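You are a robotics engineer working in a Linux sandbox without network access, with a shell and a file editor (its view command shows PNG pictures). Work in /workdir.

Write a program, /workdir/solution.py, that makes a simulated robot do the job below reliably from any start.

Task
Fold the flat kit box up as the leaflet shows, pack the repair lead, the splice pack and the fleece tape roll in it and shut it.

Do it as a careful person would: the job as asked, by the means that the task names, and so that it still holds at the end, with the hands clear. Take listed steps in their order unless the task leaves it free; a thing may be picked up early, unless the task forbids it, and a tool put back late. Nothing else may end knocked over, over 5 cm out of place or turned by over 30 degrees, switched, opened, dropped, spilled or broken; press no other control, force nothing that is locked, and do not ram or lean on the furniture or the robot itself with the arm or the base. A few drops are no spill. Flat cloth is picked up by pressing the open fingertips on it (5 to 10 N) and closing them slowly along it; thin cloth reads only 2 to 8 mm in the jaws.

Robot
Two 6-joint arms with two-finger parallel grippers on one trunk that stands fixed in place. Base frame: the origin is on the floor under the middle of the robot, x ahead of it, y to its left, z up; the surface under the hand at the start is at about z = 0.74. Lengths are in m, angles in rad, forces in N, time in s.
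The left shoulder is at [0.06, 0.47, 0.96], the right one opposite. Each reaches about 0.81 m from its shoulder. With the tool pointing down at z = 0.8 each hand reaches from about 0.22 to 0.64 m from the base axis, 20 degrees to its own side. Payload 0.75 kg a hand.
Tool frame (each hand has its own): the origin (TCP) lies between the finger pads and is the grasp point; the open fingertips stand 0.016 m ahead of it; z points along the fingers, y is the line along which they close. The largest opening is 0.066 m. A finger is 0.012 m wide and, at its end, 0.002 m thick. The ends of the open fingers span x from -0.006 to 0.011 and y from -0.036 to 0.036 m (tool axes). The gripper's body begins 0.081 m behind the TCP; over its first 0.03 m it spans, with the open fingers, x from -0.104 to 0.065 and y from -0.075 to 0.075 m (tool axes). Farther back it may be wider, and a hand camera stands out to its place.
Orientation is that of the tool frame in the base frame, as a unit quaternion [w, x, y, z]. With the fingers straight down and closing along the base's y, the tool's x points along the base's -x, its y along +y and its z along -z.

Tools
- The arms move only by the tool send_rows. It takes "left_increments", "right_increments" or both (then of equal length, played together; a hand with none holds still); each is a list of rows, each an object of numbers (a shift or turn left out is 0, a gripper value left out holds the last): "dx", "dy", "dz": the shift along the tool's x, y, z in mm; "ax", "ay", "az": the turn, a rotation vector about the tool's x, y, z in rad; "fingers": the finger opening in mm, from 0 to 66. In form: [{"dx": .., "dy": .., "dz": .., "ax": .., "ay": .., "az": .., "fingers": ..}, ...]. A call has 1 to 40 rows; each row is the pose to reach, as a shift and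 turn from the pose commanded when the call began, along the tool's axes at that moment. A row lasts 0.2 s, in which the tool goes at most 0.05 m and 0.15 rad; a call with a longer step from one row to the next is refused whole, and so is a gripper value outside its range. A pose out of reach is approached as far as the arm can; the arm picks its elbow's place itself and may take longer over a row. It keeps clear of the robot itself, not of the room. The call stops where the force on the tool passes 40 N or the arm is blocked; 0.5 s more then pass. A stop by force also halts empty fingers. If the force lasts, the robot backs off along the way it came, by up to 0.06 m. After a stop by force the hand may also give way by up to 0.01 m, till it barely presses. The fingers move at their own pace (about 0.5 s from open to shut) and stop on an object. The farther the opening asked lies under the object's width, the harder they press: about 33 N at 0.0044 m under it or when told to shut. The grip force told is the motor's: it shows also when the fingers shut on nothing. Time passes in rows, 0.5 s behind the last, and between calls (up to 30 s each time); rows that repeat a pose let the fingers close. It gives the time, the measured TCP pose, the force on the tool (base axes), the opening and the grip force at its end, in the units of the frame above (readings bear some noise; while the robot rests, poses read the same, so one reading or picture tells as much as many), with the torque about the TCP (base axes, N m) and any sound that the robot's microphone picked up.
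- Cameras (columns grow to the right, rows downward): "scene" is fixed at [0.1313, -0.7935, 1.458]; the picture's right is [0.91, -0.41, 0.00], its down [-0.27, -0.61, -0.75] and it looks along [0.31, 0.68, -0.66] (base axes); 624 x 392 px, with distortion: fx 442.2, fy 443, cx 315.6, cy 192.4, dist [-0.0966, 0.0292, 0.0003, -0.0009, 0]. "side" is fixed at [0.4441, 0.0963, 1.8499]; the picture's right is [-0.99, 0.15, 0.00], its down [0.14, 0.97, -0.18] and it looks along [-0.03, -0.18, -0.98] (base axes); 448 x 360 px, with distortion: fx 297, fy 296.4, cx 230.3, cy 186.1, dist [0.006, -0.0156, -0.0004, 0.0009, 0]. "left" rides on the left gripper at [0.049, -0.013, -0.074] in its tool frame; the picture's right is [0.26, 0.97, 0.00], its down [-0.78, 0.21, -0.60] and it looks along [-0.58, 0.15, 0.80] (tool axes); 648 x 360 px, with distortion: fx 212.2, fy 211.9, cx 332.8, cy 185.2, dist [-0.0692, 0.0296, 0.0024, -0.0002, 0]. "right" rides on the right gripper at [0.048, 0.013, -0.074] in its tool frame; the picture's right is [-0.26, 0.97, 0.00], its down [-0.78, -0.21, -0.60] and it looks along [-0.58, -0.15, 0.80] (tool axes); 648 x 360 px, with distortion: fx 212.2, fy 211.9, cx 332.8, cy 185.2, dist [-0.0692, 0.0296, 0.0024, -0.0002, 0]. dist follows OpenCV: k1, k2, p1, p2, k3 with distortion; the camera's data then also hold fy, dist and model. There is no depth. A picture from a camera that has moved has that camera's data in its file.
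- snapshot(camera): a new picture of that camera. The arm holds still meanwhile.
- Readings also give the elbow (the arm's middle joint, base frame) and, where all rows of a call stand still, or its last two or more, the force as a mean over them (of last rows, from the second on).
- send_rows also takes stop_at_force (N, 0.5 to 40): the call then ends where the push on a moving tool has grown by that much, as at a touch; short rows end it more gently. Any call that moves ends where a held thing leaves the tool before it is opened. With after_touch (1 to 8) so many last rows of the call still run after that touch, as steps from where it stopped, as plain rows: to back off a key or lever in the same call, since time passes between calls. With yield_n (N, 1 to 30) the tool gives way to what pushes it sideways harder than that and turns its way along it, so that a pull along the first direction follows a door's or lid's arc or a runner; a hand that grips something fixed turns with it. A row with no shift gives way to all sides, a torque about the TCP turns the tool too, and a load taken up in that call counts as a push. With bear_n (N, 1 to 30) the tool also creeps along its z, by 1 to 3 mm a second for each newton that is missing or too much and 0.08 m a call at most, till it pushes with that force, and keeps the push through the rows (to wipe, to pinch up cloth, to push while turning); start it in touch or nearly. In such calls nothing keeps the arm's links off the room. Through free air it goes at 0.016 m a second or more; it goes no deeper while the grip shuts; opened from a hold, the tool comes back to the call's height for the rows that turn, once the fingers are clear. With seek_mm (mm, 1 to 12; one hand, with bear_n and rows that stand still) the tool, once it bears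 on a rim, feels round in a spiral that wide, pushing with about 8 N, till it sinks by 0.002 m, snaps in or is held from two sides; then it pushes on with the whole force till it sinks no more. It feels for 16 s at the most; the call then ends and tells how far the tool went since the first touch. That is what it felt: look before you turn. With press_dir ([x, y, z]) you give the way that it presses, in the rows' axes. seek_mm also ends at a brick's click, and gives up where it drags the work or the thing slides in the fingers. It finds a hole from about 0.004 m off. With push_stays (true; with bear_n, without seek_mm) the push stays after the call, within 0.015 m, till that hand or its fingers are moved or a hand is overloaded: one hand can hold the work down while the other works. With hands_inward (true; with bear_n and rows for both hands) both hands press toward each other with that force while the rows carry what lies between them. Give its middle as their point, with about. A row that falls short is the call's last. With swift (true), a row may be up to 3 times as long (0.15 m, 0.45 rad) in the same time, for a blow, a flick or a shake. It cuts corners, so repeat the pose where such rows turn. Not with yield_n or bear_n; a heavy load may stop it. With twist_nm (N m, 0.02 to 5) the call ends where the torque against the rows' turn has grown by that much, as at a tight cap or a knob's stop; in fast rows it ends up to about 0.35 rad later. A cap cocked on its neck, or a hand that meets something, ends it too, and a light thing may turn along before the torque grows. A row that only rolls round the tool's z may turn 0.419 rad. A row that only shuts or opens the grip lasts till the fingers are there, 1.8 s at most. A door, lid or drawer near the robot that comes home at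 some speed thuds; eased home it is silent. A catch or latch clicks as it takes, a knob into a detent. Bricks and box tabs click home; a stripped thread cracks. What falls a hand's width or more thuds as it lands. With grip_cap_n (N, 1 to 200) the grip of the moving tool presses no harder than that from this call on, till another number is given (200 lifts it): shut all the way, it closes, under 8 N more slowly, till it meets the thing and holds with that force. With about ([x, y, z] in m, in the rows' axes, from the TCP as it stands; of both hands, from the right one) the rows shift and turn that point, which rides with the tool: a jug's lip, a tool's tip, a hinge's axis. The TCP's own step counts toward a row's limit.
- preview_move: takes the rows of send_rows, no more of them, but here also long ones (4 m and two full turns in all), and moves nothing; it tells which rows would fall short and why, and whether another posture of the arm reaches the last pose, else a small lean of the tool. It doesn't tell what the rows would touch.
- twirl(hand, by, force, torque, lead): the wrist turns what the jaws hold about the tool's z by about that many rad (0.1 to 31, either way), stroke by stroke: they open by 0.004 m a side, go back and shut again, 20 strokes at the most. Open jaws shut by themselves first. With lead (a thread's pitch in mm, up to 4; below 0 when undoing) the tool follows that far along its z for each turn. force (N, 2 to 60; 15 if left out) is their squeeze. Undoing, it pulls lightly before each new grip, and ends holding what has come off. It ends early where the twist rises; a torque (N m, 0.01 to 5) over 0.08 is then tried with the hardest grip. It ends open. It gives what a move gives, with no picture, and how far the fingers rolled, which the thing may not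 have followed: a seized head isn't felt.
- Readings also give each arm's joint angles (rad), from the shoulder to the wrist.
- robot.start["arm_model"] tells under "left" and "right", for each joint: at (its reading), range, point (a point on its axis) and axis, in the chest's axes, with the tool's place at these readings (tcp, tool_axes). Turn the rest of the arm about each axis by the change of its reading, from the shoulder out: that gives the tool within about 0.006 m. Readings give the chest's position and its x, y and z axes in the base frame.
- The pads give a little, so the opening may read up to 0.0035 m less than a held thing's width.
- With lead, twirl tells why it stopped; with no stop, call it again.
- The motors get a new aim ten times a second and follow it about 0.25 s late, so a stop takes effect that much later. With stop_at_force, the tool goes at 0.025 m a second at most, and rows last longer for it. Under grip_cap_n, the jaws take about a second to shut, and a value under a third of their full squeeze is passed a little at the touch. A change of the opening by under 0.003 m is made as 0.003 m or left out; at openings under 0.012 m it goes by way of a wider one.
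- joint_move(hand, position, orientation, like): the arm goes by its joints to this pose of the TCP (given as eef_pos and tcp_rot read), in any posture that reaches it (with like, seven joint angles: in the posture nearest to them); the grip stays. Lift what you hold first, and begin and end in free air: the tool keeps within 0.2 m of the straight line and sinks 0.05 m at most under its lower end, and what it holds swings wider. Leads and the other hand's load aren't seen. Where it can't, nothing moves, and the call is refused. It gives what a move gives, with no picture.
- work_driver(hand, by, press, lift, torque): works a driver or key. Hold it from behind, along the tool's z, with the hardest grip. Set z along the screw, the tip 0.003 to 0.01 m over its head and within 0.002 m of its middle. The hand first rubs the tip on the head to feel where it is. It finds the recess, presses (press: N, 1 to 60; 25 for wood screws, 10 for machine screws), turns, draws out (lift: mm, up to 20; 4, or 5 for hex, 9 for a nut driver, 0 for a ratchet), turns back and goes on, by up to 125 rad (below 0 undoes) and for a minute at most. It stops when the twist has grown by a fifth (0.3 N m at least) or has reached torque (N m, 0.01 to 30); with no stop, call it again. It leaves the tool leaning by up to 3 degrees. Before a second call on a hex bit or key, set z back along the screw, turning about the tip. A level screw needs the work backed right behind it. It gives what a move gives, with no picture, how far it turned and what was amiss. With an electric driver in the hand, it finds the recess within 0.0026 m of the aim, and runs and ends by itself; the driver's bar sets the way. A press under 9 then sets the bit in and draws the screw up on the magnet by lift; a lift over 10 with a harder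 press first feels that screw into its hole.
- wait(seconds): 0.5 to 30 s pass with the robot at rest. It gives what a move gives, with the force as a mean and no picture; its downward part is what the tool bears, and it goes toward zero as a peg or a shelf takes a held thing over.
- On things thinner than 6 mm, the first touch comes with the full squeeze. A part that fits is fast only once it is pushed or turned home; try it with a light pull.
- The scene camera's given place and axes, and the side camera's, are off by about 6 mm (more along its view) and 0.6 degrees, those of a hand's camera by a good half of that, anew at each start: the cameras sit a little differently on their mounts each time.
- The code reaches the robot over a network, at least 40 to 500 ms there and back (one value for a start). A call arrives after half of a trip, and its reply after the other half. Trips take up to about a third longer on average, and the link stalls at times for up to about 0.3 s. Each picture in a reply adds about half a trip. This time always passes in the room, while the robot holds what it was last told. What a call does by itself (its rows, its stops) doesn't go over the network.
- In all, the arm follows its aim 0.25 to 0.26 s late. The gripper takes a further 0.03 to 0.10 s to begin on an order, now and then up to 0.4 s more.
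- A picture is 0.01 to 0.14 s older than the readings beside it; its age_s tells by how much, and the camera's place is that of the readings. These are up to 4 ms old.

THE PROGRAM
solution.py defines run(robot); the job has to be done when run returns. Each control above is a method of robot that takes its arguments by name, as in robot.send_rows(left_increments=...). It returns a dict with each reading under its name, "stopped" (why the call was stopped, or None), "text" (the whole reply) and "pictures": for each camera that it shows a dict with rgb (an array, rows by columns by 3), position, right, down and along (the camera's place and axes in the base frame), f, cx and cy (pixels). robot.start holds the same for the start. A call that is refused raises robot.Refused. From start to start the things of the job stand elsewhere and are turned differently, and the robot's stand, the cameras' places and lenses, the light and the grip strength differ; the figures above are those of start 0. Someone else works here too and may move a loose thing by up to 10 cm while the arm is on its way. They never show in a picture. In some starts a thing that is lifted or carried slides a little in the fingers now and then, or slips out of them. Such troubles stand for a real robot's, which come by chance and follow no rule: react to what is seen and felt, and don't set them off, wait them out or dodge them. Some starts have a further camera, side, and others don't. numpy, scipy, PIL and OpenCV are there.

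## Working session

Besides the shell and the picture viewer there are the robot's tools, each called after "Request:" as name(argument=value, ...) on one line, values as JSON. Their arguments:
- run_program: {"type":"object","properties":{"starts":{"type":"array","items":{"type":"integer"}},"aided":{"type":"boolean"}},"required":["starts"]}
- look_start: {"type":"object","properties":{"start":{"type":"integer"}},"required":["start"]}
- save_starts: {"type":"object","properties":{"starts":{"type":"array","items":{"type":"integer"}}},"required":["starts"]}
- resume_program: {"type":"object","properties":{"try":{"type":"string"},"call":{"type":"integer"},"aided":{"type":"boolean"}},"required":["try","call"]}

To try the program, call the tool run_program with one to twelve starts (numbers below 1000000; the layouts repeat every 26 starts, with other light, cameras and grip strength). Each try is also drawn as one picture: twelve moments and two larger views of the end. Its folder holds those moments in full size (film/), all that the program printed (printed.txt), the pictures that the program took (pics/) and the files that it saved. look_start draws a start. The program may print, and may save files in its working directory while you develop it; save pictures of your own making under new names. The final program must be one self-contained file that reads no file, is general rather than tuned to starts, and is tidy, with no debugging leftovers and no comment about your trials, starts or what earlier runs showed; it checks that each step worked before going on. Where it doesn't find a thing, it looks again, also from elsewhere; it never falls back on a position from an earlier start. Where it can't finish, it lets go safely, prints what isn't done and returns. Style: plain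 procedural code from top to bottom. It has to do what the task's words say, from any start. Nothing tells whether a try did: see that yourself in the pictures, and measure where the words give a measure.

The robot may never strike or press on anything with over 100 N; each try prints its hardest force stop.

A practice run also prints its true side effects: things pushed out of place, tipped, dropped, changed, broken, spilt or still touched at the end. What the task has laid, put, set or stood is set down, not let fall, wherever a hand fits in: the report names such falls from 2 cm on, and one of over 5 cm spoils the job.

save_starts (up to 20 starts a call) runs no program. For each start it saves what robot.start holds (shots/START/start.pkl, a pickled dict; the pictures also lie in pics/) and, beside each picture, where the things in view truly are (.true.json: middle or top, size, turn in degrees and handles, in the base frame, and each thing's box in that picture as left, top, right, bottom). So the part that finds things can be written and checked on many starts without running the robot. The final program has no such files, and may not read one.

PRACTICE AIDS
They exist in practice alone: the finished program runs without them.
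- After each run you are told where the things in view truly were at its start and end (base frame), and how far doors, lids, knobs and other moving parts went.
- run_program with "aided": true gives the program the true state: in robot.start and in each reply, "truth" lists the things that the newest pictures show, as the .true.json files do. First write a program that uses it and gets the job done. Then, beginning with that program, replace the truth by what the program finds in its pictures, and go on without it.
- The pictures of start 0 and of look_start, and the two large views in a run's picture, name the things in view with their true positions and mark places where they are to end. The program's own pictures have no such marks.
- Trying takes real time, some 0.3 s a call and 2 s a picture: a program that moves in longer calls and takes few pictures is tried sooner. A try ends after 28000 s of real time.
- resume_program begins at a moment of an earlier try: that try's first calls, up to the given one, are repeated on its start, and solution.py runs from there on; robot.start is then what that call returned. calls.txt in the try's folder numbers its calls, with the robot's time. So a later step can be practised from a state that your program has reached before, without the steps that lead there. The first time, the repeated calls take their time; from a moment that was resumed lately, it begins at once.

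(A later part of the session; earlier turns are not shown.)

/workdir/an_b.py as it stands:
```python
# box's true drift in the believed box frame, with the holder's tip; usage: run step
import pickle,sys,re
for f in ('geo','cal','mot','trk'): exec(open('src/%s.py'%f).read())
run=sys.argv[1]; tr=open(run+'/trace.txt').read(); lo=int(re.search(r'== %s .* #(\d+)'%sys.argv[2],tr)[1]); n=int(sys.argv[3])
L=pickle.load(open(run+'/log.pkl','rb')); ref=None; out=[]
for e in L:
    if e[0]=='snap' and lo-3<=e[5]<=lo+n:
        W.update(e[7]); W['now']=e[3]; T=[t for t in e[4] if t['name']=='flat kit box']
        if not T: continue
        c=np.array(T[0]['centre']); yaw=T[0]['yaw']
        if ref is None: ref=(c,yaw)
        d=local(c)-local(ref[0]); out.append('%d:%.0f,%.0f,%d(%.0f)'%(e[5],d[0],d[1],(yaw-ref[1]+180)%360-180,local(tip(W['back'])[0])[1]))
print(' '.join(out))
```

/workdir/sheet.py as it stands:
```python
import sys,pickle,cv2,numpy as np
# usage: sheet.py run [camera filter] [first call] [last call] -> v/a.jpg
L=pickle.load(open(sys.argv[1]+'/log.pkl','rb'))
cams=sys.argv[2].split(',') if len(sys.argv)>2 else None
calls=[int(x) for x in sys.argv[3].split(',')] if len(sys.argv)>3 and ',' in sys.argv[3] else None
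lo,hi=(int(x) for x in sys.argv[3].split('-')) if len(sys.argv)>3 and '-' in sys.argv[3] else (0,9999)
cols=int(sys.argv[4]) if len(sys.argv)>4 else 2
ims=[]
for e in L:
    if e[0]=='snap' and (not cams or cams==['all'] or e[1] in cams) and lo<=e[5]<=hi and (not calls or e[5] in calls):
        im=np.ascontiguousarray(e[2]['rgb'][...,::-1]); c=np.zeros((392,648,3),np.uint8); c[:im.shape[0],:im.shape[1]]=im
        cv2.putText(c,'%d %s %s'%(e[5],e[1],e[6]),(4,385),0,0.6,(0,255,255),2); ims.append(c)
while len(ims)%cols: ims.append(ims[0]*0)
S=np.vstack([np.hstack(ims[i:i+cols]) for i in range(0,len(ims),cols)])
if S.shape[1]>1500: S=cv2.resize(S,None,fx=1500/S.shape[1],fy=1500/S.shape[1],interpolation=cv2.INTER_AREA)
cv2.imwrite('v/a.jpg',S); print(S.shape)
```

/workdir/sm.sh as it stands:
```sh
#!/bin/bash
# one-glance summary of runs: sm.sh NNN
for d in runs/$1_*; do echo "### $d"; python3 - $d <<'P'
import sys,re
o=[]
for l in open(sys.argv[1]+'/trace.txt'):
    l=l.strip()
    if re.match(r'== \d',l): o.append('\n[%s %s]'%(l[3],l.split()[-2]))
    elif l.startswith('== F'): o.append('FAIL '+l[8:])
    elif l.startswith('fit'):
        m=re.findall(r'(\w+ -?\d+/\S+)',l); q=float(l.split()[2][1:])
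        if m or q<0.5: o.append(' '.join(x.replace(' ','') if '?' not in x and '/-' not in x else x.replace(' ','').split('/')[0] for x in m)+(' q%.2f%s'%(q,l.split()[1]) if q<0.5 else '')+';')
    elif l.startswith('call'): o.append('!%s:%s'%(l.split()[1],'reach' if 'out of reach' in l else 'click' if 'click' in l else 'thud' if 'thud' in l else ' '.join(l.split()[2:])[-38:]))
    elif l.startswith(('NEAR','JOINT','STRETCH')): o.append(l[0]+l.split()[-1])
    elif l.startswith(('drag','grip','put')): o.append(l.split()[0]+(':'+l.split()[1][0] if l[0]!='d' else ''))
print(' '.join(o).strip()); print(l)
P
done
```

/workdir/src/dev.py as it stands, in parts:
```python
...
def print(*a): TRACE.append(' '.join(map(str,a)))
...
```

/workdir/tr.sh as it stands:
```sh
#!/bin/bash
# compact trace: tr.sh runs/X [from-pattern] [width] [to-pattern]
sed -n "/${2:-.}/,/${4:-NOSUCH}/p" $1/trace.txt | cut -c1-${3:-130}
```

Request:
run_program(starts=[3,5,20,7], aided=true)

```text
start 3: the program ran to its end; ended at 669 s after 400 calls; force stops 1, the hardest at 40 N; side effects: none; picture: runs/061_start3/film.png
truly, at the start (base frame, m): flat kit box middle [0.447, 0.177, 0.741], turned 166.0 degrees; repair lead middle [0.337, 0.4, 0.75], turned 61.0 degrees; flat kit box inside top [0.447, 0.175, 0.743], turned 166.0 degrees; splice pack middle [0.569, 0.456, 0.751], turned 167.0 degrees; fleece tape roll middle [0.436, -0.308, 0.749], turned 92.0 degrees; flat kit box right front ear middle [0.355, 0.33, 0.741], turned to -0.0 degrees (shut 90.0, open 0.0); flat kit box lid middle [0.389, -0.063, 0.741], turned to 0.0 degrees (shut 90.0, open 0.0); flat kit box right side middle [0.325, 0.206, 0.741], turned to 0.0 degrees (shut 90.0, open 0.0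); flat kit box right lid wing middle [0.275, -0.038, 0.741], turned to 0.0 degrees (shut 90.0, open 0.0); flat kit box front wall middle [0.477, 0.299, 0.741], turned to -0.0 degrees (shut 90.0, open 0.0); flat kit box back wall middle [0.417, 0.054, 0.741], turned to -0.0 degrees (shut 90.0, open 0.0); flat kit box wall top middle [0.484, 0.325, 0.741], turned to -0.0 degrees (shut 90.0, open 0.0); flat kit box inner wall middle [0.49, 0.351, 0.741], turned to 0.0 degrees (shut 90.0, open 0.0); flat kit box right back ear middle [0.296, 0.085, 0.741], turned to 0.0 degrees (shut 90.0, open 0.0); flat kit box lid flap middle [0.361, -0.175, 0.741], turned to 0.0 degrees (shut 90.0, open 0.0); flat kit box left lid wing middle [0.501, -0.093, 0.741], turned to 0.0 degrees (shut 90.0, open 0.0)
truly, at the end (base frame, m): flat kit box middle [0.395, 0.036, 0.742], turned 177.0 degrees; repair lead middle [0.36, 0.458, 0.75], turned 0.0 degrees; flat kit box inside top [0.395, 0.034, 0.743], turned 177.0 degrees; splice pack middle [0.569, 0.456, 0.751], turned 167.0 degrees; fleece tape roll middle [0.438, -0.421, 0.749], turned 69.0 degrees; flat kit box wall top middle [0.4, 0.134, 0.79], turned to 79.8 degrees (shut 90.0, open 0.0); flat kit box front wall middle [0.4, 0.138, 0.766], turned to 89.5 degrees (shut 90.0, open 0.0); flat kit box inner wall middle [0.4, 0.131, 0.767], turned to 99.2 degrees (shut 90.0, open 0.0); flat kit box right front ear middle [0.328, 0.138, 0.765], turned to 89.6 degrees (shut 90.0, open 0.0); flat kit box back wall middle [0.388, -0.09, 0.742], turned to -0.0 degrees (shut 90.0, open 0.0); flat kit box left back ear middle [0.464, -0.064, 0.766], turned to 93.9 degrees (shut 90.0, open 0.0); flat kit box right back ear middle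 [0.315, -0.058, 0.765], turned to 89.9 degrees (shut 90.0, open 0.0); flat kit box left front ear middle [0.472, 0.13, 0.766], turned to 89.6 degrees (shut 90.0, open 0.0); flat kit box lid middle [0.382, -0.21, 0.741], turned to 0.0 degrees (shut 90.0, open 0.0); flat kit box right side middle [0.294, 0.042, 0.766], turned to 90.3 degrees (shut 90.0, open 0.0); flat kit box left lid wing middle [0.497, -0.219, 0.742], turned to 1.1 degrees (shut 90.0, open 0.0)
truly, parts that move: flat kit box right front ear turns from 90 (shut) to 0 (open) degrees: -0 at the start, -53.1 to 144.3 on the way, 89.6 at the end; flat kit box lid turns from 90 (shut) to 0 (open) degrees: 0 at the start, -0.1 to 0.1 on the way, 0 at the end; flat kit box right side turns from 90 (shut) to 0 (open) degrees: 0 at the start, 0 to 153 on the way, 90.3 at the end; flat kit box right lid wing turns from 90 (shut) to 0 (open) degrees: 0 at the start, 0 to 0.3 on the way, 0.2 at the end; flat kit box front wall turns from 90 (shut) to 0 (open) degrees: -0 at the start, -0 to 90.8 on the way, 89.5 at the end; flat kit box back wall turns from 90 (shut) to 0 (open) degrees: -0 at the start, -0.4 to 12.7 on the way, -0 at the end; flat kit box wall top turns from 90 (shut) to 0 (open) degrees: -0 at the start, -0.1 to 98.4 on the way, 79.8 at the end; flat kit box inner wall turns from 90 (shut) to 0 (open) degrees: 0 at the start, 0 to 107.9 on the way, 99.2 at the end
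0#16 1#81 2#243 3#312 4#400 t667 stops 1

start 5: the program ran to its end; ended at 563 s after 321 calls; force stops 0; side effects: none; picture: runs/061_start5/film.png
truly, at the start (base frame, m): flat kit box middle [0.379, 0.047, 0.741], turned -177.0 degrees; repair lead middle [0.352, 0.39, 0.75], turned 31.0 degrees; flat kit box inside top [0.379, 0.045, 0.743], turned -177.0 degrees; splice pack middle [0.516, 0.372, 0.751], turned 28.0 degrees; fleece tape roll middle [0.38, -0.417, 0.749], turned 105.0 degrees; flat kit box inner wall middle [0.369, 0.227, 0.741], turned to 0.0 degrees (shut 90.0, open 0.0); flat kit box wall top middle [0.37, 0.2, 0.741], turned to -0.0 degrees (shut 90.0, open 0.0); flat kit box front wall middle [0.372, 0.173, 0.741], turned to -0.0 degrees (shut 90.0, open 0.0); flat kit box right back ear middle [0.26, -0.085, 0.741], turned to 0.0 degrees (shut 90.0, open 0.0); flat kit box left front ear middle [0.497, 0.181, 0.741], turned to -0.0 degrees (shut 90.0, open 0.0); flat kit box right front ear middle [0.246, 0.168, 0.741], turned to -0.0 degrees (shut 90.0, open 0.0); flat kit box back wall middle [0.385, -0.078, 0.741], turned to -0.0 degrees (shut 90.0, open 0.0); flat kit box right side middle [0.253, 0.04, 0.741], turned to 0.0 degrees (shut 90.0, open 0.0); flat kit box right lid wing middle [0.276, -0.208, 0.741], turned to 0.0 degrees (shut 90.0, open 0.0); flat kit box lid middle [0.392, -0.199, 0.741], turned to 0.0 degrees (shut 90.0, open 0.0); flat kit box left side middle [0.504, 0.054, 0.741], turned to 0.0 degrees (shut 90.0, open 0.0)
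truly, at the end (base frame, m): flat kit box middle [0.395, 0.028, 0.741], turned 177.0 degrees; repair lead middle [0.352, 0.39, 0.75], turned 31.0 degrees; flat kit box inside top [0.395, 0.026, 0.743], turned 177.0 degrees; splice pack middle [0.516, 0.372, 0.751], turned 28.0 degrees; fleece tape roll middle [0.38, -0.417, 0.749], turned 105.0 degrees; flat kit box wall top middle [0.4, 0.126, 0.79], turned to 80.0 degrees (shut 90.0, open 0.0); flat kit box front wall middle [0.4, 0.129, 0.766], turned to 89.5 degrees (shut 90.0, open 0.0); flat kit box inner wall middle [0.4, 0.122, 0.767], turned to 99.0 degrees (shut 90.0, open 0.0); flat kit box right front ear middle [0.328, 0.13, 0.765], turned to 89.6 degrees (shut 90.0, open 0.0); flat kit box left back ear middle [0.465, -0.073, 0.766], turned to 93.6 degrees (shut 90.0, open 0.0); flat kit box back wall middle [0.389, -0.098, 0.741], turned to 0.0 degrees (shut 90.0, open 0.0); flat kit box right back ear middle [0.316, -0.066, 0.765], turned to 91.5 degrees (shut 90.0, open 0.0); flat kit box left front ear middle [0.473, 0.122, 0.766], turned to 89.6 degrees (shut 90.0, open 0.0); flat kit box lid middle [0.382, -0.218, 0.741], turned to -0.0 degrees (shut 90.0, open 0.0); flat kit box left lid wing middle [0.498, -0.228, 0.742], turned to 1.1 degrees (shut 90.0, open 0.0); flat kit box left side middle [0.497, 0.022, 0.766], turned to 88.9 degrees (shut 90.0, open 0.0)
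truly, parts that move: flat kit box inner wall turns from 90 (shut) to 0 (open) degrees: 0 at the start, 0 to 109.9 on the way, 99 at the end; flat kit box wall top turns from 90 (shut) to 0 (open) degrees: -0 at the start, -0 to 98.3 on the way, 80 at the end; flat kit box front wall turns from 90 (shut) to 0 (open) degrees: -0 at the start, -0.1 to 90.8 on the way, 89.5 at the end; flat kit box right back ear turns from 90 (shut) to 0 (open) degrees: 0 at the start, -36.8 to 156.3 on the way, 91.5 at the end; flat kit box left front ear turns from 90 (shut) to 0 (open) degrees: -0 at the start, -27.9 to 142.5 on the way, 89.6 at the end; flat kit box right front ear turns from 90 (shut) to 0 (open) degrees: -0 at the start, -36.8 to 139.5 on the way, 89.6 at the end; flat kit box back wall turns from 90 (shut) to 0 (open) degrees: -0 at the start, -0.2 to 12.6 on the way, 0 at the end; flat kit box right side turns from 90 (shut) to 0 (open) degrees: 0 at the start, 0 to 148.7 on the way, 90.9 at the end
0#16 1#45 2#158 3#227 4#321 t561 stops 0

start 20: the program ran to its end; ended at 527 s after 383 calls; force stops 0; side effects: none; picture: runs/061_start20/film.png
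truly, at the start (base frame, m): flat kit box middle [0.457, -0.03, 0.741], turned 15.0 degrees; repair lead middle [0.386, 0.474, 0.75], turned 90.0 degrees; flat kit box inside top [0.457, -0.028, 0.743], turned 15.0 degrees; splice pack middle [0.588, 0.538, 0.751], turned 83.0 degrees; fleece tape roll middle [0.549, -0.311, 0.749], turned 19.0 degrees; flat kit box left front ear middle [0.368, -0.185, 0.741], turned to -0.0 degrees (shut 90.0, open 0.0); flat kit box left side middle [0.335, -0.062, 0.741], turned to 0.0 degrees (shut 90.0, open 0.0); flat kit box front wall middle [0.489, -0.151, 0.741], turned to -0.0 degrees (shut 90.0, open 0.0); flat kit box wall top middle [0.496, -0.178, 0.741], turned to -0.0 degrees (shut 90.0, open 0.0); flat kit box inner wall middle [0.503, -0.204, 0.741], turned to 0.0 degrees (shut 90.0, open 0.0); flat kit box left back ear middle [0.304, 0.06, 0.741], turned to 0.0 degrees (shut 90.0, open 0.0); flat kit box right front ear middle [0.611, -0.121, 0.741], turned to -0.0 degrees (shut 90.0, open 0.0); flat kit box back wall middle [0.425, 0.092, 0.741], turned to -0.0 degrees (shut 90.0, open 0.0); flat kit box right side middle [0.579, 0.002, 0.741], turned to 0.0 degrees (shut 90.0, open 0.0); flat kit box lid middle [0.394, 0.209, 0.741], turned to -0.0 degrees (shut 90.0, open 0.0); flat kit box lid flap middle [0.365, 0.321, 0.741], turned to 0.0 degrees (shut 90.0, open 0.0)
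truly, at the end (base frame, m): flat kit box middle [0.404, -0.023, 0.742], turned 4.0 degrees; repair lead middle [0.386, 0.474, 0.75], turned 90.0 degrees; flat kit box inside top [0.404, -0.021, 0.743], turned 4.0 degrees; splice pack middle [0.588, 0.538, 0.751], turned 83.0 degrees; fleece tape roll middle [0.556, -0.378, 0.749], turned 0.0 degrees; flat kit box wall top middle [0.41, -0.121, 0.79], turned to 79.4 degrees (shut 90.0, open 0.0); flat kit box front wall middle [0.411, -0.125, 0.766], turned to 89.5 degrees (shut 90.0, open 0.0); flat kit box inner wall middle [0.41, -0.118, 0.767], turned to 99.6 degrees (shut 90.0, open 0.0); flat kit box left back ear middle [0.324, 0.068, 0.765], turned to 94.4 degrees (shut 90.0, open 0.0); flat kit box back wall middle [0.396, 0.102, 0.742], turned to -0.1 degrees (shut 90.0, open 0.0); flat kit box right back ear middle [0.472, 0.078, 0.766], turned to 92.9 degrees (shut 90.0, open 0.0); flat kit box left front ear middle [0.339, -0.126, 0.765], turned to 89.6 degrees (shut 90.0, open 0.0); flat kit box right front ear middle [0.483, -0.117, 0.766], turned to 89.6 degrees (shut 90.0, open 0.0); flat kit box lid middle [0.388, 0.223, 0.741], turned to 0.1 degrees (shut 90.0, open 0.0); flat kit box left side middle [0.303, -0.03, 0.766], turned to 91.3 degrees (shut 90.0, open 0.0); flat kit box left lid wing middle [0.272, 0.218, 0.742], turned to 0.2 degrees (shut 90.0, open 0.0)
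truly, parts that move: flat kit box left front ear turns from 90 (shut) to 0 (open) degrees: -0 at the start, -33.3 to 142.4 on the way, 89.6 at the end; flat kit box left side turns from 90 (shut) to 0 (open) degrees: 0 at the start, 0 to 147.9 on the way, 91.3 at the end; flat kit box front wall turns from 90 (shut) to 0 (open) degrees: -0 at the start, -0.1 to 90.6 on the way, 89.5 at the end; flat kit box wall top turns from 90 (shut) to 0 (open) degrees: -0 at the start, -0 to 98.3 on the way, 79.4 at the end; flat kit box inner wall turns from 90 (shut) to 0 (open) degrees: 0 at the start, 0 to 110.3 on the way, 99.6 at the end; flat kit box left back ear turns from 90 (shut) to 0 (open) degrees: 0 at the start, -33.3 to 158.6 on the way, 94.4 at the end; flat kit box right front ear turns from 90 (shut) to 0 (open) degrees: -0 at the start, -29.8 to 145 on the way, 89.6 at the end; flat kit box back wall turns from 90 (shut) to 0 (open) degrees: -0 at the start, -0.3 to 13.5 on the way, -0.1 at the end
0#16 1#74 2#217 3#286 4#383 t527 stops 0

start 7: the program ran to its end; ended at 584 s after 371 calls; force stops 1, the hardest at 40 N; side effects: none; picture: runs/061_start7/film.png
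truly, at the start (base frame, m): flat kit box middle [0.461, 0.111, 0.741], turned -171.0 degrees; repair lead middle [0.391, 0.46, 0.75], turned 71.0 degrees; flat kit box inside top [0.462, 0.109, 0.743], turned -171.0 degrees; splice pack middle [0.501, 0.474, 0.751], turned 141.0 degrees; fleece tape roll middle [0.514, -0.356, 0.749], turned 143.0 degrees; flat kit box inner wall middle [0.433, 0.289, 0.741], turned to 0.0 degrees (shut 90.0, open 0.0); flat kit box wall top middle [0.437, 0.262, 0.741], turned to -0.0 degrees (shut 90.0, open 0.0); flat kit box front wall middle [0.442, 0.235, 0.741], turned to -0.0 degrees (shut 90.0, open 0.0); flat kit box right back ear middle [0.357, -0.032, 0.741], turned to 0.0 degrees (shut 90.0, open 0.0); flat kit box right front ear middle [0.318, 0.217, 0.741], turned to -0.0 degrees (shut 90.0, open 0.0); flat kit box left front ear middle [0.565, 0.256, 0.741], turned to -0.0 degrees (shut 90.0, open 0.0); flat kit box right lid wing middle [0.386, -0.154, 0.741], turned to 0.0 degrees (shut 90.0, open 0.0); flat kit box right side middle [0.337, 0.091, 0.741], turned to 0.0 degrees (shut 90.0, open 0.0); flat kit box back wall middle [0.481, -0.013, 0.741], turned to -0.0 degrees (shut 90.0, open 0.0); flat kit box left side middle [0.586, 0.131, 0.741], turned to 0.0 degrees (shut 90.0, open 0.0); flat kit box lid middle [0.5, -0.132, 0.741], turned to 0.0 degrees (shut 90.0, open 0.0)
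truly, at the end (base frame, m): flat kit box middle [0.393, 0.026, 0.741], turned 176.0 degrees; repair lead middle [0.391, 0.46, 0.75], turned 71.0 degrees; flat kit box inside top [0.393, 0.024, 0.743], turned 176.0 degrees; splice pack middle [0.501, 0.474, 0.751], turned 141.0 degrees; fleece tape roll middle [0.517, -0.42, 0.749], turned 129.0 degrees; flat kit box wall top middle [0.399, 0.124, 0.79], turned to 79.9 degrees (shut 90.0, open 0.0); flat kit box front wall middle [0.399, 0.128, 0.766], turned to 89.5 degrees (shut 90.0, open 0.0); flat kit box inner wall middle [0.399, 0.12, 0.767], turned to 99.1 degrees (shut 90.0, open 0.0); flat kit box left back ear middle [0.461, -0.076, 0.765], turned to 92.3 degrees (shut 90.0, open 0.0); flat kit box back wall middle [0.385, -0.1, 0.741], turned to 0.0 degrees (shut 90.0, open 0.0); flat kit box right front ear middle [0.327, 0.129, 0.765], turned to 89.6 degrees (shut 90.0, open 0.0); flat kit box right back ear middle [0.313, -0.067, 0.765], turned to 91.5 degrees (shut 90.0, open 0.0); flat kit box left front ear middle [0.471, 0.12, 0.766], turned to 89.6 degrees (shut 90.0, open 0.0); flat kit box lid middle [0.378, -0.22, 0.741], turned to -0.0 degrees (shut 90.0, open 0.0); flat kit box left lid wing middle [0.493, -0.23, 0.742], turned to 1.1 degrees (shut 90.0, open 0.0); flat kit box left side middle [0.494, 0.02, 0.766], turned to 90.0 degrees (shut 90.0, open 0.0)
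truly, parts that move: flat kit box inner wall turns from 90 (shut) to 0 (open) degrees: 0 at the start, 0 to 110 on the way, 99.1 at the end; flat kit box wall top turns from 90 (shut) to 0 (open) degrees: -0 at the start, -0 to 98.4 on the way, 79.9 at the end; flat kit box front wall turns from 90 (shut) to 0 (open) degrees: -0 at the start, -0 to 90.6 on the way, 89.5 at the end; flat kit box right back ear turns from 90 (shut) to 0 (open) degrees: 0 at the start, -32.9 to 155.6 on the way, 91.5 at the end; flat kit box right front ear turns from 90 (shut) to 0 (open) degrees: -0 at the start, -32.9 to 137.8 on the way, 89.6 at the end; flat kit box left front ear turns from 90 (shut) to 0 (open) degrees: -0 at the start, -35.2 to 142.9 on the way, 89.6 at the end; flat kit box right lid wing turns from 90 (shut) to 0 (open) degrees: 0 at the start, 0 to 0.3 on the way, 0.2 at the end; flat kit box right side turns from 90 (shut) to 0 (open) degrees: 0 at the start, 0 to 147.8 on the way, 90.9 at the end
0#16 1#63 2#206 3#275 4#371 t583 stops 1
```

```bash
cd /workdir && ./sm.sh 061
```

```text
### runs/061_start20
[0 #0] 
[1 #16] grip:f put:f 
[2 #74] nesi18; nesi89/88 nefrea-16 nebaea-14; fasi23; fasi88/87 fafrea-14 fabaea-13; 
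[3 #217] nesi84 fasi79/78 nefrea81/84 fafrea83/86; nesi89 fasi89 nebaea94/94 fabaea94/93; 
[4 #286] fr40/40; !374:click
== True Fbe=93 Ffe=90 Nbe=94 Nfe=90 Ns=91 fw=90 in=100 top=79 |404 -23 742 4 t0
### runs/061_start3
[0 #0] 
[1 #16] grip:r put:r grip:f put:f 
[2 #81] nesi10; !116:ed in row 7 (left hand): force at 40 N nesi11; nesi23; N173 nesi91 nefrea-28 nebaea-27; fasi23; fasi88/87 fafrea-13 fabaea-11; 
[3 #243] nesi81 fasi80 nefrea87/85 fafrea87/85; nesi92/92 fasi88 nebaea81/90 fabaea87/94; 
[4 #312] fr40/39; !391:click
== True Fbe=94 Ffe=90 Flw=1 Nbe=90 Nfe=90 Ns=90 fw=90 in=99 top=80 |395 36 742 177 t0
### runs/061_start5
[0 #0] 
[1 #16] 
[2 #45] nesi14; nesi89 nefrea-19 nebaea-15; N104 fasi22; fasi87/87 fafrea-13 fabaea-14; 
[3 #158] nesi84/84 fasi81/81 nefrea83/83 fafrea86/84; nesi90 fasi88/87 nebaea83/92 fabaea86/94; 
[4 #227] fr40/38; !312:click
== True Fbe=94 Ffe=90 Flw=1 Fs=89 Nbe=92 Nfe=90 fw=90 in=99 top=80 |395 28 741 177 t0
### runs/061_start7
[0 #0] 
[1 #16] grip:f put:f 
[2 #63] nesi3; !100:ed in row 3 (left hand): force at 40 N nesi15; N135 N136 nesi88/88 nefrea-16 nebaea-15; fasi21; fasi89/88 fafrea-17 fabaea-17; 
[3 #206] nesi85 fasi82/81 nefrea83/82 fafrea87/85; nesi88 fasi89 nebaea84/92 fabaea85/92; 
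[4 #275] fr41/40; !362:click
== True Fbe=92 Ffe=90 Flw=1 Fs=90 Nbe=92 Nfe=90 fw=90 in=99 top=80 |393 26 741 176 t0
```

```bash
cd /workdir && for s in 3 5 20 7; do grep -E "^  (down|raise|stand|roll|close|lean|call)" runs/061_start$s/trace.txt | python3 -c "
import sys,re
o=[]
for l in sys.stdin:
    d=dict(re.findall(r'(\w+)=(-?\d+)',l)); w=l.split()
    if w[0]=='call': o.append(w[-1]); continue
    o.append('%s%s:%s/%s/%s%s'%(w[0][0],w[1] if '=' not in w[1] else '',d.get('fw','') if w[0] in('down','raise','stand') else '',d.get('top'),d.get('in'),' '+w[-3] if w[0] in ('close','lean') else ''))
print(' '.join(o))"; python3 an_b.py runs/061_start$s 4 95 | tr ' ' '\n' | awk 'NR%3==0' | tr '\n' ' '; echo; done
```

```text
N d:11/6/5 r:72/7/6 s:62/3/2 s:87/4/3 r15:/11/9 r30:/14/11 r45:/30/12 r60:/47/12 r75:/65/10 r90:/81/12 r105:/91/13 r120:/98/18 r135:/98/35 r150:/98/50 c28:/98/51 w28.8 c22:/97/60 w23.2 c16:/95/64 w21.2 c10:/91/70 w20.0 c0:/90/72 w19.6 l3:/78/90 w15.6 l6:/71/103 w12.2 l9:/70/108 w10.8 l12:/69/108 w12.0 l0:/74/107 w8.4 l-4:/78/102 w8.6 click l-8:/80/100 w9.6
312:0,0,0(152) 327:-8,3,1(46) 336:-2,6,-2(154) 349:0,7,-3(46) 355:2,10,-5(46) 361:2,10,-5(46) 367:2,10,-4(46) 374:3,12,-5(46) 380:2,11,-5(46) 386:3,10,-4(46) 392:4,12,-5(47) 400:4,10,-4(151) 
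d:12/6/6 r:70/7/6 s:62/3/3 s:88/4/3 r15:/12/10 r30:/19/12 r45:/32/12 r60:/49/12 r75:/67/11 r90:/83/10 r105:/93/13 r120:/96/22 r135:/98/34 r150:/97/48 c28:/96/49 w28.9 c22:/96/63 w20.0 c16:/96/63 w20.0 c10:/95/64 w19.5 c0:/95/65 w19.2 l3:/87/77 w17.4 l6:/80/88 w15.1 l9:/72/101 w12.5 l12:/70/106 w12.2 l0:/69/108 w10.4 l-4:/69/110 w9.6 l-8:/76/104 w9.6 l3:/76/105 w9.1 click l0:/80/100 w8.6
227:0,0,0(150) 242:-5,5,1(51) 251:1,8,-2(149) 264:1,9,-3(45) 270:2,11,-4(45) 276:2,11,-4(45) 283:3,12,-4(46) 291:5,17,-6(47) 297:5,17,-6(48) 303:5,17,-6(48) 309:5,16,-5(48) 319:5,15,-5(154) 
d:13/7/6 r:74/7/6 s:63/3/2 s:90/4/3 r15:/13/11 r30:/24/12 r45:/39/12 r60:/56/12 r75:/70/10 r90:/89/10 r105:/97/15 r120:/98/23 r135:/98/36 r150:/98/49 c28:/97/49 w28.9 c22:/97/61 w20.3 c16:/97/62 w20.3 c10:/96/63 w19.9 c0:/96/64 w19.5 l3:/88/74 w17.9 l6:/81/86 w15.6 l9:/72/100 w12.9 l12:/70/106 w12.5 l0:/70/106 w10.9 l-4:/69/107 w10.9 l-8:/68/110 w10.5 l3:/70/110 w9.0 l0:/75/105 w8.6 click l-4:/80/101 w9.0
286:0,0,0(150) 301:-4,2,0(47) 310:2,7,3(151) 323:8,10,5(43) 329:8,10,5(42) 335:8,10,5(42) 342:11,12,6(42) 351:14,16,8(44) 357:13,16,7(45) 363:13,16,7(45) 369:13,15,7(45) 375:13,14,6(45) 
N d:13/7/6 r:73/7/6 s:63/3/2 s:88/4/3 r15:/11/9 r30:/19/12 r45:/34/12 r60:/53/12 r75:/68/10 r90:/87/10 r105:/97/12 r120:/98/21 r135:/98/31 r150:/98/43 c28:/98/50 w27.2 c22:/98/56 w23.4 c16:/97/62 w20.5 c10:/96/63 w19.8 c0:/95/64 w19.5 l3:/86/77 w17.3 l6:/79/89 w15.0 l9:/71/102 w12.2 l12:/70/106 w11.8 l0:/70/107 w10.2 l-4:/69/110 w9.6 l-8:/76/104 w9.6 l3:/75/105 w8.6 l0:/79/102 w8.3 click l-4:/80/100 w8.6
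275:0,0,0(154) 290:-5,4,0(49) 299:-1,6,-3(151) 312:-1,7,-3(45) 318:-1,8,-3(45) 324:-1,8,-3(46) 330:0,10,-4(46) 339:3,15,-6(48) 345:2,15,-5(48) 351:3,15,-5(48) 357:2,14,-5(48) 363:2,13,-4(48) 
```

```bash
cd /workdir && ./tr.sh runs/056_start17 '== 7' 110 '== 8' | grep -E "spot|put|grip|==" | tail -12; python3 - <<'P'
import pickle
L=pickle.load(open('/workdir/runs/056_start17/log.pkl','rb'))
print([(e[5],e[1]) for e in L if e[0]=='snap' and 630<e[5]<660])
P
```

```text
  put splice pack #607 w44.5 g18 F5
  spot #612 splice 0.83 [444.  43.] 269 d [-2.  3.] z754 t0
  spot #615 fleece 0.81 [ 578. -419.] 0 d [4. 4.] z749 t0
  spot #617 fleece 0.83 [ 578. -419.] 0 d [4. 4.] z749 t0
  grip fleece tape roll #620 w64.0 g0 F28
  spot #623 fleece 0.81 [ 582. -419.] 0 d [4. 4.] z749 t0
  spot #625 fleece 0.84 [ 582. -419.] 0 d [4. 4.] z749 t0
  grip fleece tape roll #629 w54.4 g19 F6
  put fleece tape roll #637 w54.4 g20 F28
  spot #642 fleece 0.83 [441. -48.] 0 d [2. 3.] z752 t0
== True Fbe=85 Flw=99 Fs=89 Nbe=85 Nlw=95 Ns=90 bw=37 fw=90 in=98 lid=-1 top=81 |400 2 741 179 t0
== 8 shut the lid #643 t1017
[(632, 'left'), (641, 'right'), (642, 'right'), (643, 'scene'), (646, 'left'), (656, 'side'), (658, 'side')]
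```

```bash
cd /workdir && python3 sheet.py runs/056_start17 all 632,642,643,646 2
```

```text
(784, 1296, 3)
```

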